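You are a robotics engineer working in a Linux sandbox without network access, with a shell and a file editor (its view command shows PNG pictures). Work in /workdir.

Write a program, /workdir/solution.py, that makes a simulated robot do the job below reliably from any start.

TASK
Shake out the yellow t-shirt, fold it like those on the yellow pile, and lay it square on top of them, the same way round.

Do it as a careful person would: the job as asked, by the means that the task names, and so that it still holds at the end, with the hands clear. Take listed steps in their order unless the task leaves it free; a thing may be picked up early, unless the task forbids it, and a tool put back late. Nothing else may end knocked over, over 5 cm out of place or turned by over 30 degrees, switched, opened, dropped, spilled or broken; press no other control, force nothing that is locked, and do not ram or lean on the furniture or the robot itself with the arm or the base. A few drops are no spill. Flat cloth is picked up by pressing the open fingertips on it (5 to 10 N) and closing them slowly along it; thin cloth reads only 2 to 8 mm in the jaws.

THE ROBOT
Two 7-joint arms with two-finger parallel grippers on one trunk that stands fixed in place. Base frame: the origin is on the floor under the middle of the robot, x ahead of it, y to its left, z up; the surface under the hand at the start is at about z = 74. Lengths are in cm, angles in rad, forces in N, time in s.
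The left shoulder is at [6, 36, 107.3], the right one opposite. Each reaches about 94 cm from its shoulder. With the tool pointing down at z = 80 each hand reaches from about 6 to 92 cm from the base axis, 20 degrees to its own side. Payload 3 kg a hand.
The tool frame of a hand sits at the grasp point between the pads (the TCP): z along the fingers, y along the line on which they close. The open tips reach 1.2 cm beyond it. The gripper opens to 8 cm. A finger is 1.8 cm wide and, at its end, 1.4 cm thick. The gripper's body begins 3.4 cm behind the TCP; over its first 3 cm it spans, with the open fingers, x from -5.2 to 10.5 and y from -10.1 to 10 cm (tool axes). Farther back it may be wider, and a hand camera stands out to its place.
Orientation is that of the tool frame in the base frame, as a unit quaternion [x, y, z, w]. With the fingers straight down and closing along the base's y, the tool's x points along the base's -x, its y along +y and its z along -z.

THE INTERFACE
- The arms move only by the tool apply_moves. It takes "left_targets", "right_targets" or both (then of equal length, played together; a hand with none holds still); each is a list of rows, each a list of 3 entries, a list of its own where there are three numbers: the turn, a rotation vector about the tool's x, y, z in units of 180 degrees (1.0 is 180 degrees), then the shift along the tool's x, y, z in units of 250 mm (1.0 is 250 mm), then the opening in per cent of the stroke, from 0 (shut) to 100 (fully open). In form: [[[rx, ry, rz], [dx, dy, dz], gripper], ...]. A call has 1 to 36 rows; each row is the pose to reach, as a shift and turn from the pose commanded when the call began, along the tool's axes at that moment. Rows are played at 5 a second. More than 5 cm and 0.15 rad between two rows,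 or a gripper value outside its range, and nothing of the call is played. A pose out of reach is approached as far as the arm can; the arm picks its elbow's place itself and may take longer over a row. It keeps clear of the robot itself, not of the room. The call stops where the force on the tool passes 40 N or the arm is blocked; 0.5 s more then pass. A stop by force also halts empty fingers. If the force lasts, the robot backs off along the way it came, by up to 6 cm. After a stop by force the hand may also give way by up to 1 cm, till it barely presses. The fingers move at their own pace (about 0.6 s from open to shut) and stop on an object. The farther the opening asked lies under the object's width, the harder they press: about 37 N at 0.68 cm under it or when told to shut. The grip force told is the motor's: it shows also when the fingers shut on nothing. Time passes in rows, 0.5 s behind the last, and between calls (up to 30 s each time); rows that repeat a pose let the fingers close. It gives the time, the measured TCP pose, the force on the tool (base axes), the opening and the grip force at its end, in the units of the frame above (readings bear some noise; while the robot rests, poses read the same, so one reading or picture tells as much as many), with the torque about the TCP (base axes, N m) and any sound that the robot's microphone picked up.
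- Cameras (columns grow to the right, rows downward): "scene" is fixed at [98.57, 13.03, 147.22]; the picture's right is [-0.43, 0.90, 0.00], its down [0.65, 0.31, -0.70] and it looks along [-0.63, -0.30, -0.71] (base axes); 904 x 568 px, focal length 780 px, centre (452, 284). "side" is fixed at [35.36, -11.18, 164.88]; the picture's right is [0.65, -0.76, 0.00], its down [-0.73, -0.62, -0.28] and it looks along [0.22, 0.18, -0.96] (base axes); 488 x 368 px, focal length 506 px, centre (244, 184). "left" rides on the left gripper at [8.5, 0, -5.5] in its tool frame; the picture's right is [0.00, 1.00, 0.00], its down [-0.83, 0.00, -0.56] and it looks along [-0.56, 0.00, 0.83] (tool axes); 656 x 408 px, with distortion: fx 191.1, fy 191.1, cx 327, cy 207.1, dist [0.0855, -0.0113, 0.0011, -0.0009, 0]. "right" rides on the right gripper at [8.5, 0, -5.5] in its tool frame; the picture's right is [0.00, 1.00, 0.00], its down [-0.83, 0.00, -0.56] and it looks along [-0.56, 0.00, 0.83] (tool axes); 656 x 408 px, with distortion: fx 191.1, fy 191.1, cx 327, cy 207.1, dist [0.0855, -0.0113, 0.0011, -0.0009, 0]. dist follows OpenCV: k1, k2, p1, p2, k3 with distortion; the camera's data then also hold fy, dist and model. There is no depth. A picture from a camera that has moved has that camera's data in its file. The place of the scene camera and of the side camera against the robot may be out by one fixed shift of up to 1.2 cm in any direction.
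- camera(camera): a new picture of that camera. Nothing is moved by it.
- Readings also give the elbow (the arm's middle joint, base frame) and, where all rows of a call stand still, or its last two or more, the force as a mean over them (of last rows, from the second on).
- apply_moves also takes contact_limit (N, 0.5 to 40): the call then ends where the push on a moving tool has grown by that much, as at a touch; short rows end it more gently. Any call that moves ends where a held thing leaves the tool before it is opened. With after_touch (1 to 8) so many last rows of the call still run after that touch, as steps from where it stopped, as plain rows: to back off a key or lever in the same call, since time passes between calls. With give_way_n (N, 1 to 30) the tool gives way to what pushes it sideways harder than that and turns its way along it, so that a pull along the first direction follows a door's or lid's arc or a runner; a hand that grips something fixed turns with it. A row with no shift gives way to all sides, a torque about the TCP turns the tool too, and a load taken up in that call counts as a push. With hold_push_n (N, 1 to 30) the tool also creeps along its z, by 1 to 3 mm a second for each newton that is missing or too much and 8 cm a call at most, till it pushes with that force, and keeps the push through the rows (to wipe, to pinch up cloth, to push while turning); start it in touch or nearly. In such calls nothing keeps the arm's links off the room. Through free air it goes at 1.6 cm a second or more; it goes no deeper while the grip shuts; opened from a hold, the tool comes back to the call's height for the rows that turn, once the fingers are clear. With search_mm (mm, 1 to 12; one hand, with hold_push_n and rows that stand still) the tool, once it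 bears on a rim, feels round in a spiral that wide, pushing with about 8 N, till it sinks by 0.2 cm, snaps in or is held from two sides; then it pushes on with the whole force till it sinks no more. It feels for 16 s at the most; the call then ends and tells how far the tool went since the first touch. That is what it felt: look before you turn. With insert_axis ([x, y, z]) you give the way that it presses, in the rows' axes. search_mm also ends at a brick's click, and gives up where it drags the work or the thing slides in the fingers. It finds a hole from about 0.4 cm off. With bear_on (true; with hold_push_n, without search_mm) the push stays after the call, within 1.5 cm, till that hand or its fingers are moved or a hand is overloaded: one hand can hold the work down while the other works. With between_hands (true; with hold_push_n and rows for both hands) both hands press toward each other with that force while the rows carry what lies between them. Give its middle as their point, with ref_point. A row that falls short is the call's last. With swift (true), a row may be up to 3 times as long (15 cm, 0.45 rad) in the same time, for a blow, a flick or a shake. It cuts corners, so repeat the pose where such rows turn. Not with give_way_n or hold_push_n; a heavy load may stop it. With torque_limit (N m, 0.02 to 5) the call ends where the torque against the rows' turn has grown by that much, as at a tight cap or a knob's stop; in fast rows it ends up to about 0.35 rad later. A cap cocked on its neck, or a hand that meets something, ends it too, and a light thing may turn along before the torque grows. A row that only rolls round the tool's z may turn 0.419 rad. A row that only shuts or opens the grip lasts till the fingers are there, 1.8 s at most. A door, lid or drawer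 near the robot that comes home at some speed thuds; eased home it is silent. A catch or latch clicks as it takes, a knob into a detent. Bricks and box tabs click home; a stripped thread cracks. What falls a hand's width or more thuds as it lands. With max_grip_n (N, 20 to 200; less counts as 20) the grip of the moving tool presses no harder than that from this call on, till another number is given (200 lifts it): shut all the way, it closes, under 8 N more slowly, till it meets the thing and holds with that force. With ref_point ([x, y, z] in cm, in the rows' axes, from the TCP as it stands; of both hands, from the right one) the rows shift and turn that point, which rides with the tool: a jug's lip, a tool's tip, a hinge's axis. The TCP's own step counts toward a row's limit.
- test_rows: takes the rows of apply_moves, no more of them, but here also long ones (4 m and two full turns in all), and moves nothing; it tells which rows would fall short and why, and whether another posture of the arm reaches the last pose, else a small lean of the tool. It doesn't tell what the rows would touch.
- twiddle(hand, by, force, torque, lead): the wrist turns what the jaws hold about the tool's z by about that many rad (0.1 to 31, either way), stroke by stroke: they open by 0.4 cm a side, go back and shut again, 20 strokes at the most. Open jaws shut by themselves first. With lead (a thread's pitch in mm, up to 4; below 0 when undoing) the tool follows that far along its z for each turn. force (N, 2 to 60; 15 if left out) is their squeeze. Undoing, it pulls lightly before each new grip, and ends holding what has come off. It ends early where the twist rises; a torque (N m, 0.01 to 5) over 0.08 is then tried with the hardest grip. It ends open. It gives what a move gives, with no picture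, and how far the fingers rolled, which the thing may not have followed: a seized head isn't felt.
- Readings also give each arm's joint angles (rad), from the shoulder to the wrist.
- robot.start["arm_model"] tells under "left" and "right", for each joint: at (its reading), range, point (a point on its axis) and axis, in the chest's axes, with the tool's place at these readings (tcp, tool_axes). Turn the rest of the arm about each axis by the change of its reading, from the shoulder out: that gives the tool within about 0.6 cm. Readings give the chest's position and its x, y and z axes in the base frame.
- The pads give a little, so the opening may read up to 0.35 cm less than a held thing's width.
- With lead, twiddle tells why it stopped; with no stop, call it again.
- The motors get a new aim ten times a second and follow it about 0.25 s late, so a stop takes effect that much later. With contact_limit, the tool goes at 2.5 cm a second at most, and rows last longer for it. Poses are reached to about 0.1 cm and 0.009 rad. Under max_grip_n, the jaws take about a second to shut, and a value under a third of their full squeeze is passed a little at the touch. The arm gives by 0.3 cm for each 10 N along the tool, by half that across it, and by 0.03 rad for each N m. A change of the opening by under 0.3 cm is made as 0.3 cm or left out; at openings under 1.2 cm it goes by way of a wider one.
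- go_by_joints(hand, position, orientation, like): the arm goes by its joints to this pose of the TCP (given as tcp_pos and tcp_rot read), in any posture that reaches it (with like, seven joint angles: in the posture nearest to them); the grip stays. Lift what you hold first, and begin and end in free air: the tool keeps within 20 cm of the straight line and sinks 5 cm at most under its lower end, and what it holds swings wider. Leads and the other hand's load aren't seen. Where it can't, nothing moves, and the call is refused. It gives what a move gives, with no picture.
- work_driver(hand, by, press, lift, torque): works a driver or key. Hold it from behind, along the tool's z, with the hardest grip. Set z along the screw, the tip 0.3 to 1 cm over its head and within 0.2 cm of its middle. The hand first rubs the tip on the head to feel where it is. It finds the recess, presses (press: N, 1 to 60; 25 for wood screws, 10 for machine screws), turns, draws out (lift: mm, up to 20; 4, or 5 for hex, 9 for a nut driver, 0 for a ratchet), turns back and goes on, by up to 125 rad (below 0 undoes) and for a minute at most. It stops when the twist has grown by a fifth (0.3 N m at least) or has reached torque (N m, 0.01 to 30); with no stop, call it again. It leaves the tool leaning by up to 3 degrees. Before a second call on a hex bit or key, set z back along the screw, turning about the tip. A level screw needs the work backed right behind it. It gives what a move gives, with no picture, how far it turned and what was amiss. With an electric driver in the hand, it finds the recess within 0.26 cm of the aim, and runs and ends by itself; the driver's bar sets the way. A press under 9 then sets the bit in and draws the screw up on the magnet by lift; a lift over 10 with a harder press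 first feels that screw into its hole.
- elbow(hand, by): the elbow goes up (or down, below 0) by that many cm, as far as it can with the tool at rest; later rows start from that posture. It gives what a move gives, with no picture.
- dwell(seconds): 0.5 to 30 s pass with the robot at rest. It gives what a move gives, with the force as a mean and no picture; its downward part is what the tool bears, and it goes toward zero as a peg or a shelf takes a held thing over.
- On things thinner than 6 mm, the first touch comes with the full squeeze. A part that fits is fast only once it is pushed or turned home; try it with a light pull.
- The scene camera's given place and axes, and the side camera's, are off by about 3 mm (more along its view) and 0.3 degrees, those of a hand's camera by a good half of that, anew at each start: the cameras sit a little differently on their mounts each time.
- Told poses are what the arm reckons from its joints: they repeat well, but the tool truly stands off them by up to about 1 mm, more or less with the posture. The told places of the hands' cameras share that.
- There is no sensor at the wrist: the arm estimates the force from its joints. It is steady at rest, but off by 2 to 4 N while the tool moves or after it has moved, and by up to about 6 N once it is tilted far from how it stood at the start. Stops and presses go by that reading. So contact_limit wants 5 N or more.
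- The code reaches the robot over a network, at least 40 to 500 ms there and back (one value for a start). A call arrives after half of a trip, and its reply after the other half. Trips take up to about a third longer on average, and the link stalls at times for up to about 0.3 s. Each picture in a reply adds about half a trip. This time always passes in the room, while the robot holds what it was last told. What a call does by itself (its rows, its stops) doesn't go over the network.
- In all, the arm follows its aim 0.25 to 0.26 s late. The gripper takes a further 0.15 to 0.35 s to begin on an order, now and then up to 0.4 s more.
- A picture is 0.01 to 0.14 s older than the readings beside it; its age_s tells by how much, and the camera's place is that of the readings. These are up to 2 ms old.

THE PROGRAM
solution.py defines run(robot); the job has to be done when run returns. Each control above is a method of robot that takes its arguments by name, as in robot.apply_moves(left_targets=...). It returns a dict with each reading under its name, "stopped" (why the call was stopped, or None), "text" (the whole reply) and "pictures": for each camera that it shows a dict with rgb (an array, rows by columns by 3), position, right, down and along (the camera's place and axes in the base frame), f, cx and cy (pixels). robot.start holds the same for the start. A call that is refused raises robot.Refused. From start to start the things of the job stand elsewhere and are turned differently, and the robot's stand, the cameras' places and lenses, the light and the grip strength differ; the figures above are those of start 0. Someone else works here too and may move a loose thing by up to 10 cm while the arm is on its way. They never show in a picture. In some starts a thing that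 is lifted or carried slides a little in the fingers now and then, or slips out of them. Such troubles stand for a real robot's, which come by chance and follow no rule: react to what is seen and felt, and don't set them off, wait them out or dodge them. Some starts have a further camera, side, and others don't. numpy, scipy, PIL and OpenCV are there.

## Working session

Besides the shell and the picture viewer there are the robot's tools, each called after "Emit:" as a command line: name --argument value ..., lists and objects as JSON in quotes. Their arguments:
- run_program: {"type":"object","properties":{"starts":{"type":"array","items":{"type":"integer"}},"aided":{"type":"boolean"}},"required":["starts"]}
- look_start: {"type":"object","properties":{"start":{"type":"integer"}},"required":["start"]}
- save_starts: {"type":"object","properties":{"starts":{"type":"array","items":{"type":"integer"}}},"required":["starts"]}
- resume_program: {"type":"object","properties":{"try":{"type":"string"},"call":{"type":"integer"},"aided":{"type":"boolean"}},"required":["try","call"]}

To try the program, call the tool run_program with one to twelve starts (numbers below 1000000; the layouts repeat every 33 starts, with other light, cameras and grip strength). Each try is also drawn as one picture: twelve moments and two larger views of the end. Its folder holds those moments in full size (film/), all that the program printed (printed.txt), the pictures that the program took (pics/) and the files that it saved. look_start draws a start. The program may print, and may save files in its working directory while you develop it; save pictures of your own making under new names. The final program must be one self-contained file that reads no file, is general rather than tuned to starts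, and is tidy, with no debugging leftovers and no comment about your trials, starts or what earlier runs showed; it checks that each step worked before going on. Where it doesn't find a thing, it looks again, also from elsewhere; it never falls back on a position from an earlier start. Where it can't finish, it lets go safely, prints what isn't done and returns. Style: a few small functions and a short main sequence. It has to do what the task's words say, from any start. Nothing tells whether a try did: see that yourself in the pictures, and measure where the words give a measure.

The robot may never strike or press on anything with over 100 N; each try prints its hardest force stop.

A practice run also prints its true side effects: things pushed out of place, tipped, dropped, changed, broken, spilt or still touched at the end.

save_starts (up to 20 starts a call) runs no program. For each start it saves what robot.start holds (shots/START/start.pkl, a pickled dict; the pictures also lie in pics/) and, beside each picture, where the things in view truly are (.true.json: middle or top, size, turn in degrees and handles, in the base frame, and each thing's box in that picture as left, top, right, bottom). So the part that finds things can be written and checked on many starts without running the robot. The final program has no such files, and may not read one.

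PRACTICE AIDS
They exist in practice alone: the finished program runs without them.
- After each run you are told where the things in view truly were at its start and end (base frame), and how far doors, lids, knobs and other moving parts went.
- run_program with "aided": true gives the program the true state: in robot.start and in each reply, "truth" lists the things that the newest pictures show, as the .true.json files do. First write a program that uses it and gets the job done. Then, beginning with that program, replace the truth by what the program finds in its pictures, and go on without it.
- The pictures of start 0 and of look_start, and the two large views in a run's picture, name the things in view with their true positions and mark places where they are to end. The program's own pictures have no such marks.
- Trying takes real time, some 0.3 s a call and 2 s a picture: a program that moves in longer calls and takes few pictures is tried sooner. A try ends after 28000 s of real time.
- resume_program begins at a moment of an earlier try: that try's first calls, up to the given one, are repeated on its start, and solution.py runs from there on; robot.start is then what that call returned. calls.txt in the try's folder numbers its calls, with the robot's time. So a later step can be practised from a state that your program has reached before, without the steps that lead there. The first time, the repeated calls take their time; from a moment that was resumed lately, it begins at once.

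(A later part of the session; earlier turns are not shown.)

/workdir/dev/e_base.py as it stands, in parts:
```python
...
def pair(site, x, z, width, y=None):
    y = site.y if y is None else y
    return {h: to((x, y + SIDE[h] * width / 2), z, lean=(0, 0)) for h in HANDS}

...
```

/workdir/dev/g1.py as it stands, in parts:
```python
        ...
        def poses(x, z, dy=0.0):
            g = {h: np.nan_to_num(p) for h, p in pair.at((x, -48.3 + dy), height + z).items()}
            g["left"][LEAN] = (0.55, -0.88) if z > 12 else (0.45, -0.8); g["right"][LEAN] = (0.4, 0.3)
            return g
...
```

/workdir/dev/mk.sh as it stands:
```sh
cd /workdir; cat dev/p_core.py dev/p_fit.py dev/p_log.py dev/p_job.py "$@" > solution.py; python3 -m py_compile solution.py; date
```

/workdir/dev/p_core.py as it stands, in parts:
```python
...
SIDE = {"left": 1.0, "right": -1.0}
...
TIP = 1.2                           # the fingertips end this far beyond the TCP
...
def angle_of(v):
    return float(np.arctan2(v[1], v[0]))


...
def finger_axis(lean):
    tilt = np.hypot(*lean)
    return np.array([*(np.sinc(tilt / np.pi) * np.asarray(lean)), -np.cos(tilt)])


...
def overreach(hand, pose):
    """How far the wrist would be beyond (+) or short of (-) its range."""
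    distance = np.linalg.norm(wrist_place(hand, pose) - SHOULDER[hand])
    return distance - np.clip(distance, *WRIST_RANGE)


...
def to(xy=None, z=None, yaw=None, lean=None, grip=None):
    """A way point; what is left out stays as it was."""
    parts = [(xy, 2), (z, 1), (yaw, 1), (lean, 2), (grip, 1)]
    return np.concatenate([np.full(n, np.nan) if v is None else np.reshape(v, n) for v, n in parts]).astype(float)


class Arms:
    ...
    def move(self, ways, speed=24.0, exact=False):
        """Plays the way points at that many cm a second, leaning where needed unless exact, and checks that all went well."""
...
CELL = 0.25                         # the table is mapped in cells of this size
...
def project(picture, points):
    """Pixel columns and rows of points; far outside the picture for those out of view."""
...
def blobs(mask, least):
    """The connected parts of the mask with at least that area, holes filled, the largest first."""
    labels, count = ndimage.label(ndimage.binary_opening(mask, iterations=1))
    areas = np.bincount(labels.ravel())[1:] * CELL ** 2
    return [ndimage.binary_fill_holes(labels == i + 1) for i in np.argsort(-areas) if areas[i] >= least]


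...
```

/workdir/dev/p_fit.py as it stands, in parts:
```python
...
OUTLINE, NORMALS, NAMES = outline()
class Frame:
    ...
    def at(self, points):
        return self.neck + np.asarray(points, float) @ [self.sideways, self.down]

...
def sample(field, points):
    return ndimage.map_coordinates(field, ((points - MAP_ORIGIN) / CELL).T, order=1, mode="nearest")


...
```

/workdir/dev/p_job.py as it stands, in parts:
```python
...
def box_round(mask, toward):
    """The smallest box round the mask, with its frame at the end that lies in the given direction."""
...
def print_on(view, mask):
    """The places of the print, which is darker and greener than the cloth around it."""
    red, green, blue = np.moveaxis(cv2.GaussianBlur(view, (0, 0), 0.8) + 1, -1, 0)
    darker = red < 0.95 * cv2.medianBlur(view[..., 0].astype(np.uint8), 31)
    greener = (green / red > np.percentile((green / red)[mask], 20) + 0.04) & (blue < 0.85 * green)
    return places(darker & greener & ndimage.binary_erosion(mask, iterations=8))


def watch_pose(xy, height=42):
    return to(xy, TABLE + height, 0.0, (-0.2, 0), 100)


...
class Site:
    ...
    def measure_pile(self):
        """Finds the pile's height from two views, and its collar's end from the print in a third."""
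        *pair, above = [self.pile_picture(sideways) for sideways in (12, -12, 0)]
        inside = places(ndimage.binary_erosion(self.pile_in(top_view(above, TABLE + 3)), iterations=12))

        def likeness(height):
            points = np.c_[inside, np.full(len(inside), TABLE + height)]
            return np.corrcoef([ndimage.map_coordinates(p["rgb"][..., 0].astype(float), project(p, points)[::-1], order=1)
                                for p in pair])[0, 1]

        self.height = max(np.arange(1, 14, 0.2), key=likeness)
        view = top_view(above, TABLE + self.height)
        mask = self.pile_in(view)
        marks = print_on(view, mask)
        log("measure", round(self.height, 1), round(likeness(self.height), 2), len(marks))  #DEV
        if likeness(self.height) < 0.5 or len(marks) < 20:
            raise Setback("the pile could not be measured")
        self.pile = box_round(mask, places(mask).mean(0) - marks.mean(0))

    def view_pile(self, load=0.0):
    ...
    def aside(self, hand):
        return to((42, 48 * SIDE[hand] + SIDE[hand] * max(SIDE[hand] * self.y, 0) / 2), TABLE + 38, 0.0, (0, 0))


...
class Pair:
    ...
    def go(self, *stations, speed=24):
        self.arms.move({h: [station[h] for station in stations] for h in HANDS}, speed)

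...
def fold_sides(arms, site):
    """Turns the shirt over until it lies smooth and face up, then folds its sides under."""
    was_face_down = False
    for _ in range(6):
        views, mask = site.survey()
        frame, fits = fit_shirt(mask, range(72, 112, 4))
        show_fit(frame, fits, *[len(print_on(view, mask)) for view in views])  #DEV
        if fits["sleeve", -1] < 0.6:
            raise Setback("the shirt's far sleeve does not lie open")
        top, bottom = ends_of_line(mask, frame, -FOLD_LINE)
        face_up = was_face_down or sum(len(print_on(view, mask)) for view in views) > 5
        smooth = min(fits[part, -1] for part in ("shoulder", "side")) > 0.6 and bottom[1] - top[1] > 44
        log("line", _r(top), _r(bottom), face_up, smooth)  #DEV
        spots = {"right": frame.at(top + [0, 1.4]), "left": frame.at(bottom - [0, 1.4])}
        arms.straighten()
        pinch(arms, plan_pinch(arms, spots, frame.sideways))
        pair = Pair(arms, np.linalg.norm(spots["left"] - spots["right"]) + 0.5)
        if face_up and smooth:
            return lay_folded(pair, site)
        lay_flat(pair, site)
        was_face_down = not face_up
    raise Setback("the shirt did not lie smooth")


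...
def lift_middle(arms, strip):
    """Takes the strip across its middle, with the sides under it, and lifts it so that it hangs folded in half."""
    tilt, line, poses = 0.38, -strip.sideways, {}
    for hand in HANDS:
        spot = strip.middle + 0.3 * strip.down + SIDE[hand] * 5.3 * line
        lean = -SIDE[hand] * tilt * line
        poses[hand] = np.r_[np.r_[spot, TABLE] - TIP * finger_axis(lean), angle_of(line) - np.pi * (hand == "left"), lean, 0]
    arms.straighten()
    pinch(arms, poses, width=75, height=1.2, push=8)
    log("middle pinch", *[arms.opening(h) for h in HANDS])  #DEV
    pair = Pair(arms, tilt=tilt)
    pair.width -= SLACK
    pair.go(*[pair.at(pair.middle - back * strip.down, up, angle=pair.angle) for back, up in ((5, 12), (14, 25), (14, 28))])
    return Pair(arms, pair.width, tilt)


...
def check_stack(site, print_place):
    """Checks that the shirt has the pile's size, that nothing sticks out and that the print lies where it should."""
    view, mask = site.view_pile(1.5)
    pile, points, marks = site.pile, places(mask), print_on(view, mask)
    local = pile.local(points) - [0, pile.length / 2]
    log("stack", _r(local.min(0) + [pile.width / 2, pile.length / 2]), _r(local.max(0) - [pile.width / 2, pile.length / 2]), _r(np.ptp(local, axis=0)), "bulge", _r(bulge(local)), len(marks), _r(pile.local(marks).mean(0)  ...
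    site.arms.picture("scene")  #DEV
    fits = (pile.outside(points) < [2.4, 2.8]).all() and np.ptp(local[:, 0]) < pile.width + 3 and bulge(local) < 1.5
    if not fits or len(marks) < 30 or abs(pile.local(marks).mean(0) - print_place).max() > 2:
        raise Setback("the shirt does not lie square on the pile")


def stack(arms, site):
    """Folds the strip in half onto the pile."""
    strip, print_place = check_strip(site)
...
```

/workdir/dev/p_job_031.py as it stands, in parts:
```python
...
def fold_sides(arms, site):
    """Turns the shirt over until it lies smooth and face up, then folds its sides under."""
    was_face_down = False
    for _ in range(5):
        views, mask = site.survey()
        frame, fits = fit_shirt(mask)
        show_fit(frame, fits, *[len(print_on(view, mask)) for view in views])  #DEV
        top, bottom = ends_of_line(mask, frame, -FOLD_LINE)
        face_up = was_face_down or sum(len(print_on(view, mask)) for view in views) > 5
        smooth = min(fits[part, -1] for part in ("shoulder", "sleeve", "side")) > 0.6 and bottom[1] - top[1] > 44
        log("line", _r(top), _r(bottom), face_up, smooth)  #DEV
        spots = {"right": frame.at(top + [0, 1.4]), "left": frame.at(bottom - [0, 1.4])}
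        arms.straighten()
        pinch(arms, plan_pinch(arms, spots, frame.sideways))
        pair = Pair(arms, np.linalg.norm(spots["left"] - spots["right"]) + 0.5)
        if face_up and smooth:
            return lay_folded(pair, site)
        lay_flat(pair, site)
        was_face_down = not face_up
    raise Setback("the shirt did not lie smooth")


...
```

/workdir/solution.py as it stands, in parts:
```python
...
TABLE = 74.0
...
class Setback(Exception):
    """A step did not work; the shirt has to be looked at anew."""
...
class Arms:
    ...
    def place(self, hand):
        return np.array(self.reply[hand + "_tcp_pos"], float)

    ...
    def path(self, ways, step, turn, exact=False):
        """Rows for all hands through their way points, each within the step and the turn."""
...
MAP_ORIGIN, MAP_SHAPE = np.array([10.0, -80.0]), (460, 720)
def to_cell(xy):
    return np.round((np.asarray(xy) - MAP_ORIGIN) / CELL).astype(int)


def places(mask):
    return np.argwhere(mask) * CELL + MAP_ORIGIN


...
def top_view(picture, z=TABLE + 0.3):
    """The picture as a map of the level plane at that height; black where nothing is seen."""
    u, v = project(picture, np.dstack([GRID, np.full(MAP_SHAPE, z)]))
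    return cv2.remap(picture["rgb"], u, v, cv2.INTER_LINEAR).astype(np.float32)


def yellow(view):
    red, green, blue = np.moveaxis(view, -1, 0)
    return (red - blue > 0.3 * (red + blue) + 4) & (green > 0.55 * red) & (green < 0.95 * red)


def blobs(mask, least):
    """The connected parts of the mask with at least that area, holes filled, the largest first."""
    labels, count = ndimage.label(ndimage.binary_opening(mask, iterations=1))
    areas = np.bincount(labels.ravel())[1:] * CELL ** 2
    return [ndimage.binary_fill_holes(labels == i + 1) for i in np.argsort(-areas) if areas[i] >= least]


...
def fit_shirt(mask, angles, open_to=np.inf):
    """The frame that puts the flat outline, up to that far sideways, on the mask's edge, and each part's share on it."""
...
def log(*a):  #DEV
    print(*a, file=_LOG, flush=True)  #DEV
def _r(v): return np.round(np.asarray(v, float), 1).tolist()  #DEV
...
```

```bash
cd /workdir && cat dev/p_fit.py && cat dev/p_log.py && cat /tmp/t31.py && cat /tmp/final.py && cat dev/offline.py
```

```text
# ---------------------------------------------------------------- the shirt's cut

# Half the outline of the flat shirt, as (sideways, down) from the back of the neck.
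CUT = np.array([(0, 0), (5.7, -1), (15.2, 3.2), (27.3, 10.3), (21.7, 19.7), (17.7, 18.5), (17.6, 46.5), (0, 46.5)])
PARTS = ("collar", "shoulder", "sleeve", "cuff", "armpit", "side", "hem")


def outline():
    """Points along the whole outline, their outward normals, and the part and side of each."""
    points, normals, names = [], [], []
    for side in (1, -1):
        for part, a, b in zip(PARTS, CUT, CUT[1:]):
            count = int(np.linalg.norm(b - a) * 1.5)
            points += list((a + (b - a) * (np.arange(count)[:, None] + 0.5) / count) * [side, 1])
            normals += [-across(unit(b - a)) * [side, 1]] * count
            names += [(part, side)] * count
    return np.array(points), np.array(normals), names


OUTLINE, NORMALS, NAMES = outline()


class Frame:
    """Where a garment lies: the back of its neck and the direction from there to its hem."""

    def __init__(self, neck, angle):
        self.neck, self.angle = np.array(neck, float), float(angle)
        self.down = heading(angle)
        self.sideways = across(self.down)

    def at(self, points):
        return self.neck + np.asarray(points, float) @ [self.sideways, self.down]

    def local(self, points):
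        return (points - self.neck) @ np.transpose([self.sideways, self.down])


def sample(field, points):
    return ndimage.map_coordinates(field, ((points - MAP_ORIGIN) / CELL).T, order=1, mode="nearest")


def edge_distance(mask):
    """Distance to the mask's edge, negative inside."""
    return CELL * np.where(mask, 0.5 - ndimage.distance_transform_edt(mask), ndimage.distance_transform_edt(~mask) - 0.5)


def fit_shirt(mask, angles, open_to=np.inf):
    """The frame that puts the flat outline, up to that far sideways, on the mask's edge, and each part's share on it."""
    coarse, reach = cv2.GaussianBlur(mask[::2, ::2].astype(np.float32), (0, 0), 0.8), 64
    points, normals = (each[OUTLINE[:, 0] < open_to] for each in (OUTLINE, NORMALS))
    best = (-np.inf, None)
    for angle in np.radians(angles):
        frame, kernel = Frame((0, 0), angle), np.zeros((2 * reach + 1,) * 2, np.float32)
        for sign in (1, -1):
            offsets = frame.at(points - [0, 22] + 0.9 * sign * normals)
            np.add.at(kernel, tuple(np.round(offsets / (2 * CELL)).astype(int).T + reach), -sign)
        score = cv2.filter2D(coarse, -1, kernel, borderType=cv2.BORDER_CONSTANT)
        cell = np.unravel_index(score.argmax(), score.shape)
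        if score[cell] > best[0]:
            best = score[cell], np.r_[MAP_ORIGIN + 2 * CELL * np.array(cell) - 22 * frame.down, angle]
    distance = edge_distance(mask)
    frame = settle(distance, Frame(best[1][:2], best[1][2]), points)
    on_edge = (sample(distance, frame.at(OUTLINE - 1.3 * NORMALS)) < 0) & (sample(distance, frame.at(OUTLINE + 1.3 * NORMALS)) > 0)
    return frame, {name: np.mean([hit for hit, n in zip(on_edge, NAMES) if n == name]) for name in set(NAMES)}


def settle(distance, frame, points):
    """The nearby frame that puts these points of the outline on the cloth's edge."""
    middle = points.mean(0)
    placed = lambda p: Frame(p[:2] - Frame((0, 0), p[2]).at(middle), p[2])
    return placed(optimize.least_squares(lambda p: sample(distance, placed(p).at(points)), np.r_[frame.at(middle), frame.angle],
                                         loss="arctan", f_scale=0.8, x_scale=[1, 1, 0.05]).x)


def spot_on(mask, frame, point):
    """Where that point of the cut lies, going by the edges around it."""
    near = OUTLINE[np.linalg.norm(OUTLINE - point, axis=1) < 17]
    return settle(edge_distance(mask), frame, near).at(point)
import time, pickle  #DEV
_T0 = time.time(); _LOG = open("log.txt", "w"); _N = [0]; _TRUTH = [None]; _ROBOT = [None]  #DEV
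def log(*a):  #DEV
    print(*a, file=_LOG, flush=True)  #DEV
def _r(v): return np.round(np.asarray(v, float), 1).tolist()  #DEV
def log_move(arms, rows, options):  #DEV
    _N[0] += 1; r = arms.reply  #DEV
    log(f"[{_N[0]}] t={r['t']:.1f} w={time.time()-_T0:.0f} n={len(rows)} g{arms.least_gap(rows):.0f}", *options, *[f"{h[0]}:{_r(r[h+'_tcp_pos'])} y{arms.pose[h][3]:.2f} L{arms.pose[h][4]:.2f},{arms.pose[h][5]:.2f} F{_r(r[h+'_contact_force'])} o{r[h+'_opening']} q{_r(r[h+'_joint angles'])[0:7:2]}" + (f" MISS {arms.miss(h, rows[-1]):.1f}" if arms.miss(h, rows[-1]) > 1.5 else "") for h in rows[0]], "STOP " + r["stopped"][:90] if r["stopped"] else "")  #DEV
    if not r["stopped"] and "hold_push_n" not in options and any(arms.miss(h, rows[-1]) > 1.5 for h in rows[0]): log(r["text"][-500:])  #DEV
def log_look(arms, camera, reply):  #DEV
    _N[0] += 1; s = ""  #DEV
    for t in reply.get("truth") or []:  #DEV
        if t["name"] == "yellow t-shirt":  #DEV
            _TRUTH[0] = t; s = f"own {t['own_corners']} neck {t['neck']} open {t['lies_open']} top {t['top_z']}" + str({k: v for k, v in t.items() if k not in ('own_corners', 'neck', 'lies_open', 'top_z', 'name', 'centre', 'corners', 'box')})  #DEV
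    s += " PILE" + str([(t["centre"][:2], t["yaw"]) for t in reply.get("truth") or [] if t["name"].startswith("folded")]) if reply.get("truth") else ""  #DEV
    p = reply["pictures"][camera]  #DEV
    cv2.imwrite(f"c{_N[0]:03d}_{camera}.png", p["rgb"][..., ::-1])  #DEV
    import json; json.dump({**{k: np.asarray(v).tolist() for k, v in p.items() if k != "rgb"}, "truth": _TRUTH[0] if s.startswith("own") else None}, open(f"c{_N[0]:03d}_{camera}.json", "w"))  #DEV
    log(f"[{_N[0]}] look {camera}", s)  #DEV
def show_fit(frame, parts, *more):  #DEV
    log("fit", _r(frame.neck), round(np.degrees(wrap(frame.angle)), 1), {p[:4]: (round(float(parts[p, 1]), 1), round(float(parts[p, -1]), 1)) for p in PARTS}, *map(_r, more))  #DEV
import sys,glob,os,re,json,ast; sys.path.insert(0,'/workdir/dev'); os.chdir('/tmp')
from mont import montage
exec(open('/workdir/solution.py').read())
def load(d,n):
    f=glob.glob(f'{d}/c{n:03d}_*.json')[0]; p={k:(np.array(v) if isinstance(v,list) else v) for k,v in json.load(open(f)).items() if k!='truth'}
    p['rgb']=cv2.imread(f[:-4]+'png')[...,::-1].copy(); return p
def creases(view,mask):
    red,green,blue=np.moveaxis(cv2.GaussianBlur(view,(0,0),0.8)+1,-1,0)
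    inside=ndimage.binary_erosion(mask,iterations=7)
    pr=np.zeros(MAP_SHAPE,bool); pr[tuple(to_cell(print_on(view,mask)).T)]=True
    ok=inside&~ndimage.binary_dilation(pr,iterations=3)
    lum=np.log(red+green); g=lambda s:cv2.GaussianBlur(np.float32(lum*ok),(0,0),s)/(cv2.GaussianBlur(np.float32(ok),(0,0),s)+1e-6)
    return (g(1.5)-g(7))*ok,ok
R=[]
for d in sorted(glob.glob('/workdir/runs/03[1257]_*')):
    L=open(d+'/log.txt').read().split('\n'); last=None
    for l in L:
        m=re.match(r'\[(\d+)\] look right',l)
        if m: last=int(m[1])
        if l.startswith('site'): h=ast.literal_eval(l[l.rindex('['):])[2]
        if l.startswith('pile') or l.startswith('site'):
            pm=np.array(ast.literal_eval(l[5:l.index(']')+1])); pa=float(l[l.index(']')+2:].split()[0])
        if l.startswith('stack'):
            p=load(d,last); v=top_view(p,TABLE+h+1.5); mask=min(blobs(yellow(v),200),key=lambda b:np.linalg.norm(places(b).mean(0)-pm))
            c,ok=creases(v,mask); s=100*np.sqrt((c[ok]**2).mean()); q=100*np.percentile(abs(c[ok]),98)
            g=np.stack(np.meshgrid(np.arange(15,-15,-0.15),np.arange(15,-15,-0.15),indexing='ij'),-1)+pm
            u,w=project(p,np.dstack([g,np.full(g.shape[:2],79.3)])); im=cv2.remap(p['rgb'],u,w,cv2.INTER_CUBIC)[...,::-1].copy()
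            R.append((s,f"{d[15:17]}_{d[23:]} {s:.1f} {q:.0f}",im))
R.sort(key=lambda r:r[0]); cv2.imwrite('/workdir/viz/crease.png',montage([r[2] for r in R],8,labels=[r[1] for r in R]))
import sys,glob,os,re,json,ast; sys.path.insert(0,'/workdir/dev'); os.chdir('/tmp')
from mont import montage
exec(open('/workdir/solution.py').read())
def load(f):
    p={k:(np.array(v) if isinstance(v,list) else v) for k,v in json.load(open(f[:-3]+'json')).items() if k!='truth'}
    p['rgb']=cv2.imread(f)[...,::-1].copy(); return p
tops=[];sc=[];lab=[]
for d in sorted(glob.glob(f'/workdir/runs/{sys.argv[1]}_*')):
    l=[x for x in open(d+'/log.txt') if x.startswith('site')][0]; pm=np.array(ast.literal_eval(l[5:l.index(']')+1]))
    p=load(sorted(glob.glob(d+'/c*_right.png'))[-1])
    g=np.stack(np.meshgrid(np.arange(19,-19,-0.1),np.arange(19,-19,-0.1),indexing='ij'),-1)+pm
    u,v=project(p,np.dstack([g,np.full(g.shape[:2],79.3)])); tops.append(cv2.remap(p['rgb'],u,v,cv2.INTER_CUBIC)[...,::-1].copy())
    p=load(sorted(glob.glob(d+'/c*_scene.png'))[-1]); u,v=project(p,np.array([[*pm,78]])); u,v=int(np.clip(u[0],0,p["rgb"].shape[1])),int(np.clip(v[0],0,p["rgb"].shape[0]))
    im=cv2.copyMakeBorder(p['rgb'],200,200,200,200,cv2.BORDER_CONSTANT); sc.append(im[v+110:v+290,u+70:u+330,::-1].copy()); lab.append(d[14:])
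cv2.imwrite('/workdir/viz/f_top.png',montage(tops,4,labels=lab)); cv2.imwrite('/workdir/viz/f_sc.png',montage(sc,4,400,labels=lab))
import sys,glob,os,time,copy; sys.path.insert(0,'/workdir/dev'); os.chdir('/tmp')
from fake import Fake
exec(open('/workdir/solution.py').read())
log=lambda *a:None; log_move=lambda *a:None; log_look=lambda *a:None
L={0:(56,-43.3),1:(56,-33.3),3:(61,-48.3),4:(51,-18.3),5:(46,-28.3),7:(46,-13.3),10:(46,-43.3),14:(56,-23.3),15:(61,-38.3),17:(76,-33.3),19:(51,-48.3),24:(61,-23.3),25:(66,-43.3),29:(56,-38.3)}
def rect(c,ang,w,l):
    f=Frame(c,ang); q=f.local(GRID); return (abs(q[...,0])<w/2)&(abs(q[...,1])<l/2)
play=Arms.play; stat={}
def play2(s,rows,**o):
    stat['over']=max(stat.get('over',0),max(abs(overreach(h,r[h])) for r in rows for h in r))
    stat['gap']=min(stat.get('gap',99),s.least_gap(rows))
    stat['yaw']=min(stat.get('yaw',9),min(yaw_room(h,r[h][:2],r[h][YAW]) for r in rows for h in r))
    return play(s,rows,**o)
Arms.play=play2
for n in [int(a) for a in sys.argv[1:]] or L:
    px,py=L[n]; px-=0.4; r=Fake(n); arms=Arms(r); site=Site.__new__(Site); site.arms=arms
    site.pile=Box((px,py),np.pi,20.4,22.7); site.edge=px-24.6; site.height=3.4; site.slid=False
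    site.near=np.clip(site.edge+3,38,49); site.lane=max(site.edge+16,51); site.plan_room(); d=out_of_reach(site.pile)
    out=[f"{n} d={d:.1f} sy={site.strip_y:.0f}"]
    def step(name,f,branch=False):
        global arms
        stat.clear(); a=copy.deepcopy(arms) if branch else None
        try: res=f()
        except Setback as e: out.append(f"{name}:!{e}"); res=None
        if stat.get('over',0)>0.6 or stat.get('gap',9)<2.5 or stat.get('yaw',1)<0: out.append(f"{name}:o{stat['over']:.1f},g{stat['gap']:.1f},y{stat['yaw']:.1f}")
        if branch: arms=a; site.arms=a
        return res
    site.cloth_in=lambda v: rect((site.lane,py+76-20),np.pi/2,6,40)
    site.view_pile=lambda *a:(site.pile_picture(),rect(site.pile.middle,np.pi,20.4,22.7))
    step('mp',lambda:[site.pile_picture(s) for s in (12,-12,0)])
    step('survey',lambda:site.survey())
    step('p1',lambda:pinch(arms,plan_pinch(arms,{'left':np.array([px-8,py+50])},heading(0.6))))
    spot,axis=tip_toward(places(step('trail',lambda:trail(arms,site,0.7))),heading(-np.pi/2))
    step('hc1',lambda:hands_clear(arms,site),True)
    step('p2',lambda:pinch(arms,plan_pinch(arms,{'right':spot},across(axis))))
    step('diag',lambda:lay_diagonal(arms,site,54))
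    fr=Frame((np.clip(site.edge+8,41,55)+19.5,site.y-14),np.radians(137))
    step('p3',lambda:pinch(arms,plan_pinch(arms,{'right':fr.at((-10.75,2.6))},fr.sideways,turn=wrap(np.pi/2-fr.angle))))
    out.append(f"sh y{arms.pose['right'][YAW]:.1f} L{np.hypot(*arms.pose['right'][LEAN]):.2f}")
    step('flat',lambda:lay_flat(Pair(arms,43.6),site,4))
    step('survey',lambda:site.survey())
    fr=Frame((site.near+7,site.y-24),np.pi/2)
    step('p4',lambda:pinch(arms,plan_pinch(arms,{'right':fr.at((-9.8,2.4)),'left':fr.at((-9.8,45))},fr.sideways)))
    step('hc2',lambda:hands_clear(arms,site),True)
    step('folded',lambda:lay_folded(Pair(arms),site)); pass
    step('survey',lambda:site.survey(0.8,(site.y+site.strip_y)/2))
    strip=Box((max(site.edge+2.5,43)+10.5,site.strip_y-0.3),np.pi/2,19.8,47.4)
    step('bring',lambda:bring_in_reach(arms,site,strip)); out.append(f"slid{site.pile.middle[1]-py:.1f}")
    if site.slid: step('survey',lambda:site.survey(0.8,(site.y+site.strip_y)/2))
    pair=step('lift',lambda:lift_middle(arms,strip))
    step('hc3',lambda:hands_clear(arms,site),True); pair.arms=arms
    log=lambda *a:out.append(str(a[1])) if a[0]=='run-up' else None
    step('lay',lambda:lay_on_pile(pair,site.pile,site.height))
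    step('hc4',lambda:hands_clear(arms,site),True)
    step('aside',lambda:arms.move({"left": [site.aside("left")]}, speed=50)); step('pp',lambda:site.pile_picture())
    def unc():
        pinch(arms, plan_pinch(arms, {"right": site.pile.at((0,5))}, heading(np.pi / 2), TABLE + site.height + 2)); arms.move({"right": [to(z=TABLE + 20)]}); hands_clear(arms,site)
    step('uncover',unc,True)
    step('hc5',lambda:hands_clear(arms,site))
    step('back',lambda:put_pile_back(arms,site)); step('hc6',lambda:hands_clear(arms,site))
    print(*out,f"t={arms.reply['t']:.0f}",flush=True)
```

```bash
cd /workdir && python3 - <<'E'
p='dev/p_job.py'; s=open(p).read()
def rep(a,b):
    global s
    assert s.count(a)==1,(a,s.count(a)); s=s.replace(a,b)
rep('fit_shirt(mask, range(72, 112, 4))','fit_shirt(mask, range(72, 112, 4), open_to=10)')
rep('if fits["sleeve", -1] < 0.6:','if max(fits["sleeve", -1], fits["cuff", -1]) < 0.6:')
rep('for part in ("shoulder", "side"))','for part in ("shoulder", "sleeve", "side"))')
rep('''def watch_pose(xy, height=42):''','''def creasing(view, mask):
    """How unevenly the plain cloth is shaded, as a share of its brightness."""
    marked = np.zeros(MAP_SHAPE, bool)
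    marked[tuple(to_cell(print_on(view, mask)).T)] = True
    plain = ndimage.binary_erosion(mask, iterations=7) & ~ndimage.binary_dilation(marked, iterations=3)
    light = np.log(cv2.GaussianBlur(view, (0, 0), 0.8)[..., :2].sum(-1) + 2)
    fine, broad = (cv2.GaussianBlur(light * plain, (0, 0), size)[plain] / cv2.GaussianBlur(np.float32(plain), (0, 0), size)[plain]
                   for size in (1.5, 7))
    return np.sqrt(np.mean((fine - broad) ** 2))


def watch_pose(xy, height=42):''')
rep('''        self.pile = box_round(mask, places(mask).mean(0) - marks.mean(0))
''','''        self.pile, self.creasing = box_round(mask, places(mask).mean(0) - marks.mean(0)), creasing(view, mask)
''')
rep('''    """Checks that the shirt has the pile's size, that nothing sticks out and that the print lies where it should."""''',
'''    """Checks that the shirt has the pile's size and smoothness, that nothing sticks out and that the print is in its place."""''')
rep('''        raise Setback("the shirt does not lie square on the pile")
''','''        raise Setback("the shirt does not lie square on the pile")
    log("creasing", round(100 * creasing(view, mask), 2), round(100 * site.creasing, 2))  #DEV
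    if creasing(view, mask) > max(0.0345, 1.25 * site.creasing):
        raise Setback("the shirt lies creased on the pile")
''')
open(p,'w').write(s)
E
sh dev/mk.sh && cat > /tmp/t40.py <<'E'
import sys,glob,os,re,json,ast; sys.path.insert(0,'/workdir/dev'); os.chdir('/tmp')
exec(open('/workdir/solution.py').read())
def load(d,n):
    f=glob.glob(f'{d}/c{n:03d}_*.json')[0]; p={k:(np.array(v) if isinstance(v,list) else v) for k,v in json.load(open(f)).items() if k!='truth'}
    p['rgb']=cv2.imread(f[:-4]+'png')[...,::-1].copy(); return p
for d in sorted(glob.glob('/workdir/runs/03[57]_*')):
    L=open(d+'/log.txt').read().split('\n'); last=None; out=[]
    for l in L:
        m=re.match(r'\[(\d+)\] look right',l)
        if m: last=int(m[1])
        if l.startswith('site'): h=ast.literal_eval(l[l.rindex('['):])[2]
        if l.startswith('pile') or l.startswith('site'):
            pm=np.array(ast.literal_eval(l[5:l.index(']')+1]))
        if l.startswith('stack') or l.startswith('site'):
            p=load(d,last); v=top_view(p,TABLE+h+1.5*l.startswith('stack')); mask=min(blobs(yellow(v),200),key=lambda b:np.linalg.norm(places(b).mean(0)-pm))
            out.append(round(100*float(creasing(v,mask)),2))
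    print(d[14:],out,[o>max(3.45,1.25*out[0]) for o in out[1:]])
E
python3 /tmp/t40.py
```

```text
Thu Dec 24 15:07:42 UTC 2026
035_start102 [2.84, 2.58] [False]
035_start103 [2.87, 2.86] [False]
035_start106 [2.78, 1.87] [False]
035_start109 [2.54, 2.26] [False]
035_start111 [2.58, 2.72, 2.6] [False, False]
035_start114 [2.6, 2.39, 2.45] [False, False]
035_start116 [2.7, 2.48] [False]
035_start118 [2.56, 1.92] [False]
035_start122 [2.58, 2.82] [False]
035_start123 [2.79, 2.63] [False]
035_start124 [2.71, 3.57] [True]
035_start132 [2.75, 3.02] [False]
037_start133 [2.71, 2.41] [False]
037_start136 [2.94, 2.5] [False]
037_start138 [2.62, 2.21] [False]
037_start139 [2.84, 2.53] [False]
037_start143 [2.91, 4.35] [True]
037_start146 [2.73, 4.21] [True]
037_start149 [2.83, 2.46] [False]
037_start152 [2.69, 2.24] [False]
037_start155 [2.71, 2.62] [False]
037_start157 [2.77, 3.25] [False]
037_start158 [2.56, 3.06] [False]
037_start162 [2.68, 2.37] [False]
```

```bash
cd /workdir && python3 - <<'E'
p='dev/p_core.py'; s=open(p).read()
if not s.startswith('"""'):
    s='''"""Shakes out the yellow t-shirt, folds it like those on its pile and lays it on top of them.

The heap is worked open from tip to tip, shaken and laid flat. Laid down over itself, it gets its sides
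folded under; lifted across its middle, it hangs folded in half and is laid on the pile, collar first.
"""
'''+s
    open(p,'w').write(s)
E
cat > dev/tidy.sh <<'E'
cd /workdir; cat dev/p_core.py dev/p_fit.py dev/p_job.py | grep -v '#DEV' > solution.py; python3 -m py_compile solution.py; rm -rf __pycache__; wc -l solution.py; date
E
sh dev/tidy.sh; python3 -m pyflakes solution.py 2>&1 | head; python3 - <<'E'
import ast,re
s=open('/workdir/solution.py').read(); t=ast.parse(s)
names=[n.name for n in ast.walk(t) if isinstance(n,(ast.FunctionDef,ast.ClassDef))]
for n in t.body:
    if isinstance(n,ast.Assign):
        names+=[x.id for tg in n.targets for x in ast.walk(tg) if isinstance(x,ast.Name)]
print('used once:',[n for n in names if len(re.findall(r'\b'+n+r'\b',s))<2])
for f in ast.walk(t):
    if isinstance(f,ast.FunctionDef):
        st={x.id for x in ast.walk(f) if isinstance(x,ast.Name) and isinstance(x.ctx,ast.Store)}|{a.arg for a in f.args.args}
        ld={x.id for x in ast.walk(f) if isinstance(x,ast.Name) and isinstance(x.ctx,ast.Load)}
        if st-ld-{'_'}: print(f.name,st-ld)
print(max(map(len,s.split('\n'))), [ (i+1,len(l)) for i,l in enumerate(s.split('\n')) if len(l)>125])
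print([w for w in ('log(','_r(','DEV','truth','open(','show_fit') if re.search(r'(?<![\w.])'+re.escape(w),s)])
E
python3 dev/offline.py 0 4 7 17 25
```

```text
932 solution.py
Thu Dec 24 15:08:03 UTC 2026
python3.13: No module named pyflakes
used once: []
blobs {'count'}
131 [(30, 126), (203, 126), (409, 131), (417, 128), (470, 130), (662, 126), (678, 127), (831, 127), (859, 131), (874, 128)]
[]
0 d=6.1 sy=7 sh y2.4 L0.00 slid6.2 lift:o0.0,g1.9,y1.0 t=152
4 d=0.0 sy=23 sh y2.7 L0.45 slid0.0 lift:o0.0,g0.4,y0.7 t=121
7 d=0.0 sy=28 sh y3.1 L0.60 slid0.0 lift:o0.0,g0.1,y0.6 t=122
17 d=20.8 sy=27 sh y2.7 L0.60 slid21.5 lift:o0.0,g-3.6,y0.6 t=192
25 d=15.7 sy=12 sh y2.4 L0.00 slid16.5 lift:o0.0,g1.2,y0.9 t=181
```

```bash
cd /workdir && awk 'length>120 {print NR": "length": "$0}' solution.py
```

```text
30: 126: FOLD_LINE, FOLD_SPAN = 10.1, 19.5   # the first side folds under this far from the shirt's middle, the second this far from it
121: 124:         return np.r_[1.5 * change, np.linalg.norm(np.minimum(gaps - 4, 0)), [2 * overreach(h, p) for h, p in poses.items()],
203: 126:         """Plays the way points at that many cm a second, leaning where needed unless exact, and checks that all went well."""
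278: 124:     arms.move({h: [pose + [0, 0, height + up, 0, 0, 0, width] for up in (1.5, 0)] for h, pose in poses.items()}, exact=True)
390: 121:     return CELL * np.where(mask, 0.5 - ndimage.distance_transform_edt(mask), ndimage.distance_transform_edt(~mask) - 0.5)
394: 121:     """The frame that puts the flat outline, up to that far sideways, on the mask's edge, and each part's share on it."""
409: 131:     on_edge = (sample(distance, frame.at(OUTLINE - 1.3 * NORMALS)) < 0) & (sample(distance, frame.at(OUTLINE + 1.3 * NORMALS)) > 0)
417: 128:     return placed(optimize.least_squares(lambda p: sample(distance, placed(p).at(points)), np.r_[frame.at(middle), frame.angle],
470: 130:     fine, broad = (cv2.GaussianBlur(light * plain, (0, 0), size)[plain] / cv2.GaussianBlur(np.float32(plain), (0, 0), size)[plain]
540: 122:             return np.corrcoef([ndimage.map_coordinates(p["rgb"][..., 0].astype(float), project(p, points)[::-1], order=1)
652: 123:     arms.move({"right": [site.aside("right")], "left": [to(z=TABLE + 20), to(start + 8 * along, TABLE + 62, yaw, (0, 0))]})
654: 125:     arms.move({"left": [to(start + y * along, TABLE + up, lean=(0, 0)) for y, up in ((0, 63), (8, 57), (38, 41), (55, 28))]})
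662: 126:     pair.go({"left": to(), "right": to(z=TABLE + 12)}, pair.at(far, 42), pair.at(far, 42), pair.at(far, 34), pair.at(near, 3))
678: 127:     """Of a shirt laid down by two tips: the tip that hung lowest if that is on the left, else the right one; and its twist."""
792: 125:         poses[hand] = np.r_[np.r_[spot, TABLE] - TIP * finger_axis(lean), angle_of(line) - np.pi * (hand == "left"), lean, 0]
797: 124:     pair.go(*[pair.at(pair.middle - back * strip.down, up, angle=pair.angle) for back, up in ((5, 12), (14, 25), (14, 28))])
813: 122:     pair.go(*[pair.at(pair.middle + s * way, height + 28, angle=pair.angle + s * turn) for s in np.linspace(0, 1, 7)[1:]])
831: 127:     """Checks that the shirt has the pile's size and smoothness, that nothing sticks out and that the print is in its place."""
859: 131:         arms.move({hand: [to(z=TABLE + 45), to(tail, TABLE + 58, 0.0, (0, 0)), to(z=TABLE + 40), to(end, TABLE + 8, lean=(0, 0))]})
874: 128:         arms.move({hand: [to(arms.pose[hand][:2] + 6 * away, max(arms.pose[hand][Z], TABLE + 20)), site.aside(hand)]}, speed=50)
```

```bash
cd /workdir && cp solution.py /tmp/before_tidy.py && python3 - <<'E'
import io
F={p:open(p).read() for p in ('dev/p_core.py','dev/p_fit.py','dev/p_job.py')}
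def rep(a,b):
    hits=[p for p in F if a in F[p]]
    assert len(hits)==1 and F[hits[0]].count(a)==1,(a,hits)
    F[hits[0]]=F[hits[0]].replace(a,b)
rep('labels, count = ndimage.label(ndimage.binary_opening(mask, iterations=1))','labels = ndimage.label(ndimage.binary_opening(mask, iterations=1))[0]')
rep("# the first side folds under this far from the shirt's middle, the second this far from it","# from the shirt's middle to the first side's fold, and from there to the second")
rep('''np.linalg.norm(np.minimum(gaps - 4, 0)), [2 * overreach(h, p) for h, p in poses.items()],''','''np.linalg.norm(np.minimum(gaps - 4, 0)),
                     [2 * overreach(h, p) for h, p in poses.items()],''')
rep('"""Plays the way points at that many cm a second, leaning where needed unless exact, and checks that all went well."""','"""Plays the way points at that many cm a second, leaning where needed unless exact, and checks the outcome."""')
rep('''    arms.move({h: [pose + [0, 0, height + up, 0, 0, 0, width] for up in (1.5, 0)] for h, pose in poses.items()}, exact=True)''',
'''    descent = {h: [pose + [0, 0, height + up, 0, 0, 0, width] for up in (1.5, 0)] for h, pose in poses.items()}
    arms.move(descent, exact=True)''')
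rep('''    return CELL * np.where(mask, 0.5 - ndimage.distance_transform_edt(mask), ndimage.distance_transform_edt(~mask) - 0.5)''',
'''    inside, outside = ndimage.distance_transform_edt(mask), ndimage.distance_transform_edt(~mask)
    return CELL * np.where(mask, 0.5 - inside, outside - 0.5)''')
rep('''"""The frame that puts the flat outline, up to that far sideways, on the mask's edge, and each part's share on it."""''','''"""The frame that puts the outline, up to that far sideways, on the mask's edge, and each part's share on it."""''')
rep('''    on_edge = (sample(distance, frame.at(OUTLINE - 1.3 * NORMALS)) < 0) & (sample(distance, frame.at(OUTLINE + 1.3 * NORMALS)) > 0)
''','''    inner, outer = (sample(distance, frame.at(OUTLINE + out * NORMALS)) for out in (-1.3, 1.3))
    on_edge = (inner < 0) & (outer > 0)
''')
rep('''    return placed(optimize.least_squares(lambda p: sample(distance, placed(p).at(points)), np.r_[frame.at(middle), frame.angle],
                                         loss="arctan", f_scale=0.8, x_scale=[1, 1, 0.05]).x)''',
'''    fit = optimize.least_squares(lambda p: sample(distance, placed(p).at(points)), np.r_[frame.at(middle), frame.angle],
                                 loss="arctan", f_scale=0.8, x_scale=[1, 1, 0.05])
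    return placed(fit.x)''')
rep('''    fine, broad = (cv2.GaussianBlur(light * plain, (0, 0), size)[plain] / cv2.GaussianBlur(np.float32(plain), (0, 0), size)[plain]
                   for size in (1.5, 7))
''','''    blur = lambda field, size: cv2.GaussianBlur(np.float32(field), (0, 0), size)[plain]
    fine, broad = (blur(light * plain, size) / blur(plain, size) for size in (1.5, 7))
''')
rep('''            return np.corrcoef([ndimage.map_coordinates(p["rgb"][..., 0].astype(float), project(p, points)[::-1], order=1)
                                for p in pair])[0, 1]''','''            reds = [ndimage.map_coordinates(p["rgb"][..., 0] * 1.0, project(p, points)[::-1], order=1) for p in pair]
            return np.corrcoef(reds)[0, 1]''')
rep('''    arms.move({"right": [site.aside("right")], "left": [to(z=TABLE + 20), to(start + 8 * along, TABLE + 62, yaw, (0, 0))]})''',
'''    arms.move({"right": [site.aside("right")],
               "left": [to(z=TABLE + 20), to(start + 8 * along, TABLE + 62, yaw, (0, 0))]})''')
rep('''    arms.move({"left": [to(start + y * along, TABLE + up, lean=(0, 0)) for y, up in ((0, 63), (8, 57), (38, 41), (55, 28))]})''',
'''    slope = (0, 63), (8, 57), (38, 41), (55, 28)
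    arms.move({"left": [to(start + y * along, TABLE + up, lean=(0, 0)) for y, up in slope]})''')
rep('''    pair.go({"left": to(), "right": to(z=TABLE + 12)}, pair.at(far, 42), pair.at(far, 42), pair.at(far, 34), pair.at(near, 3))''',
'''    pair.go({"left": to(), "right": to(z=TABLE + 12)}, *[pair.at(far, up) for up in (42, 42, 34)], pair.at(near, 3))''')
rep('"""Of a shirt laid down by two tips: the tip that hung lowest if that is on the left, else the right one; and its twist."""','"""The tip that hung lowest if that lies on the left, else the right one; its axis, and the twist to give it."""')
rep('''        lean = -SIDE[hand] * tilt * line
        poses[hand] = np.r_[np.r_[spot, TABLE] - TIP * finger_axis(lean), angle_of(line) - np.pi * (hand == "left"), lean, 0]''',
'''        yaw, lean = angle_of(line) - np.pi * (hand == "left"), -SIDE[hand] * tilt * line
        poses[hand] = np.r_[np.r_[spot, TABLE] - TIP * finger_axis(lean), yaw, lean, 0]''')
rep('''    pair.go(*[pair.at(pair.middle - back * strip.down, up, angle=pair.angle) for back, up in ((5, 12), (14, 25), (14, 28))])''',
'''    slope = (5, 12), (14, 25), (14, 28)
    pair.go(*[pair.at(pair.middle - back * strip.down, up, angle=pair.angle) for back, up in slope])''')
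rep('''    pair.go(*[pair.at(pair.middle + s * way, height + 28, angle=pair.angle + s * turn) for s in np.linspace(0, 1, 7)[1:]])''',
'''    pair.go(*[pair.at(pair.middle + s * way, height + 28, angle=pair.angle + s * turn) for s in np.arange(1, 7) / 6])''')
rep('"""Checks that the shirt has the pile\'s size and smoothness, that nothing sticks out and that the print is in its place."""','"""Checks the shirt\'s size, place and smoothness against the pile\'s, and that its print lies where it should."""')
rep('''        arms.move({hand: [to(z=TABLE + 45), to(tail, TABLE + 58, 0.0, (0, 0)), to(z=TABLE + 40), to(end, TABLE + 8, lean=(0, 0))]})''',
'''        arms.move({hand: [to(z=TABLE + 45), to(tail, TABLE + 58, 0.0, (0, 0)),
                          to(z=TABLE + 40), to(end, TABLE + 8, lean=(0, 0))]})''')
rep('''        arms.move({hand: [to(arms.pose[hand][:2] + 6 * away, max(arms.pose[hand][Z], TABLE + 20)), site.aside(hand)]}, speed=50)''',
'''        apart = to(arms.pose[hand][:2] + 6 * away, max(arms.pose[hand][Z], TABLE + 20))
        arms.move({hand: [apart, site.aside(hand)]}, speed=50)''')
for p in F: open(p,'w').write(F[p])
E
sh dev/tidy.sh; awk 'length>120 {print NR": "length": "$0}' solution.py; python3 dev/offline.py 0 4 7 17 25; python3 /tmp/t40.py | tail -8; ls runs | tail -3; ls runs/037_start162 | grep -v '^c[0-9]'; ls runs/037_start162/pics | head -5;  ls runs/037_start162/pics | wc -l; head -5 runs/037_start162/calls.txt
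```

```text
942 solution.py
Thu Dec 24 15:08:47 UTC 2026
0 d=6.1 sy=7 sh y2.4 L0.00 slid6.2 lift:o0.0,g1.9,y1.0 t=152
4 d=0.0 sy=23 sh y2.7 L0.45 slid0.0 lift:o0.0,g0.4,y0.7 t=121
7 d=0.0 sy=28 sh y3.1 L0.60 slid0.0 lift:o0.0,g0.1,y0.6 t=122
17 d=20.8 sy=27 sh y2.7 L0.60 slid21.5 lift:o0.0,g-3.6,y0.6 t=192
25 d=15.7 sy=12 sh y2.4 L0.00 slid16.5 lift:o0.0,g1.2,y0.9 t=181
037_start143 [2.91, 4.35] [True]
037_start146 [2.73, 4.21] [True]
037_start149 [2.83, 2.46] [False]
037_start152 [2.69, 2.24] [False]
037_start155 [2.71, 2.62] [False]
037_start157 [2.77, 3.25] [False]
037_start158 [2.56, 3.06] [False]
037_start162 [2.68, 2.37] [False]
037_start157
037_start158
037_start162
calls.txt
film
film.png
log.txt
pics
printed.txt
solution.py
000_left.json
000_left.png
000_right.json
000_right.png
000_scene.json
54
1 1.6 s apply_moves
2 1.6 s camera
3 1.7 s camera
4 3.2 s apply_moves
5 3.3 s camera
```

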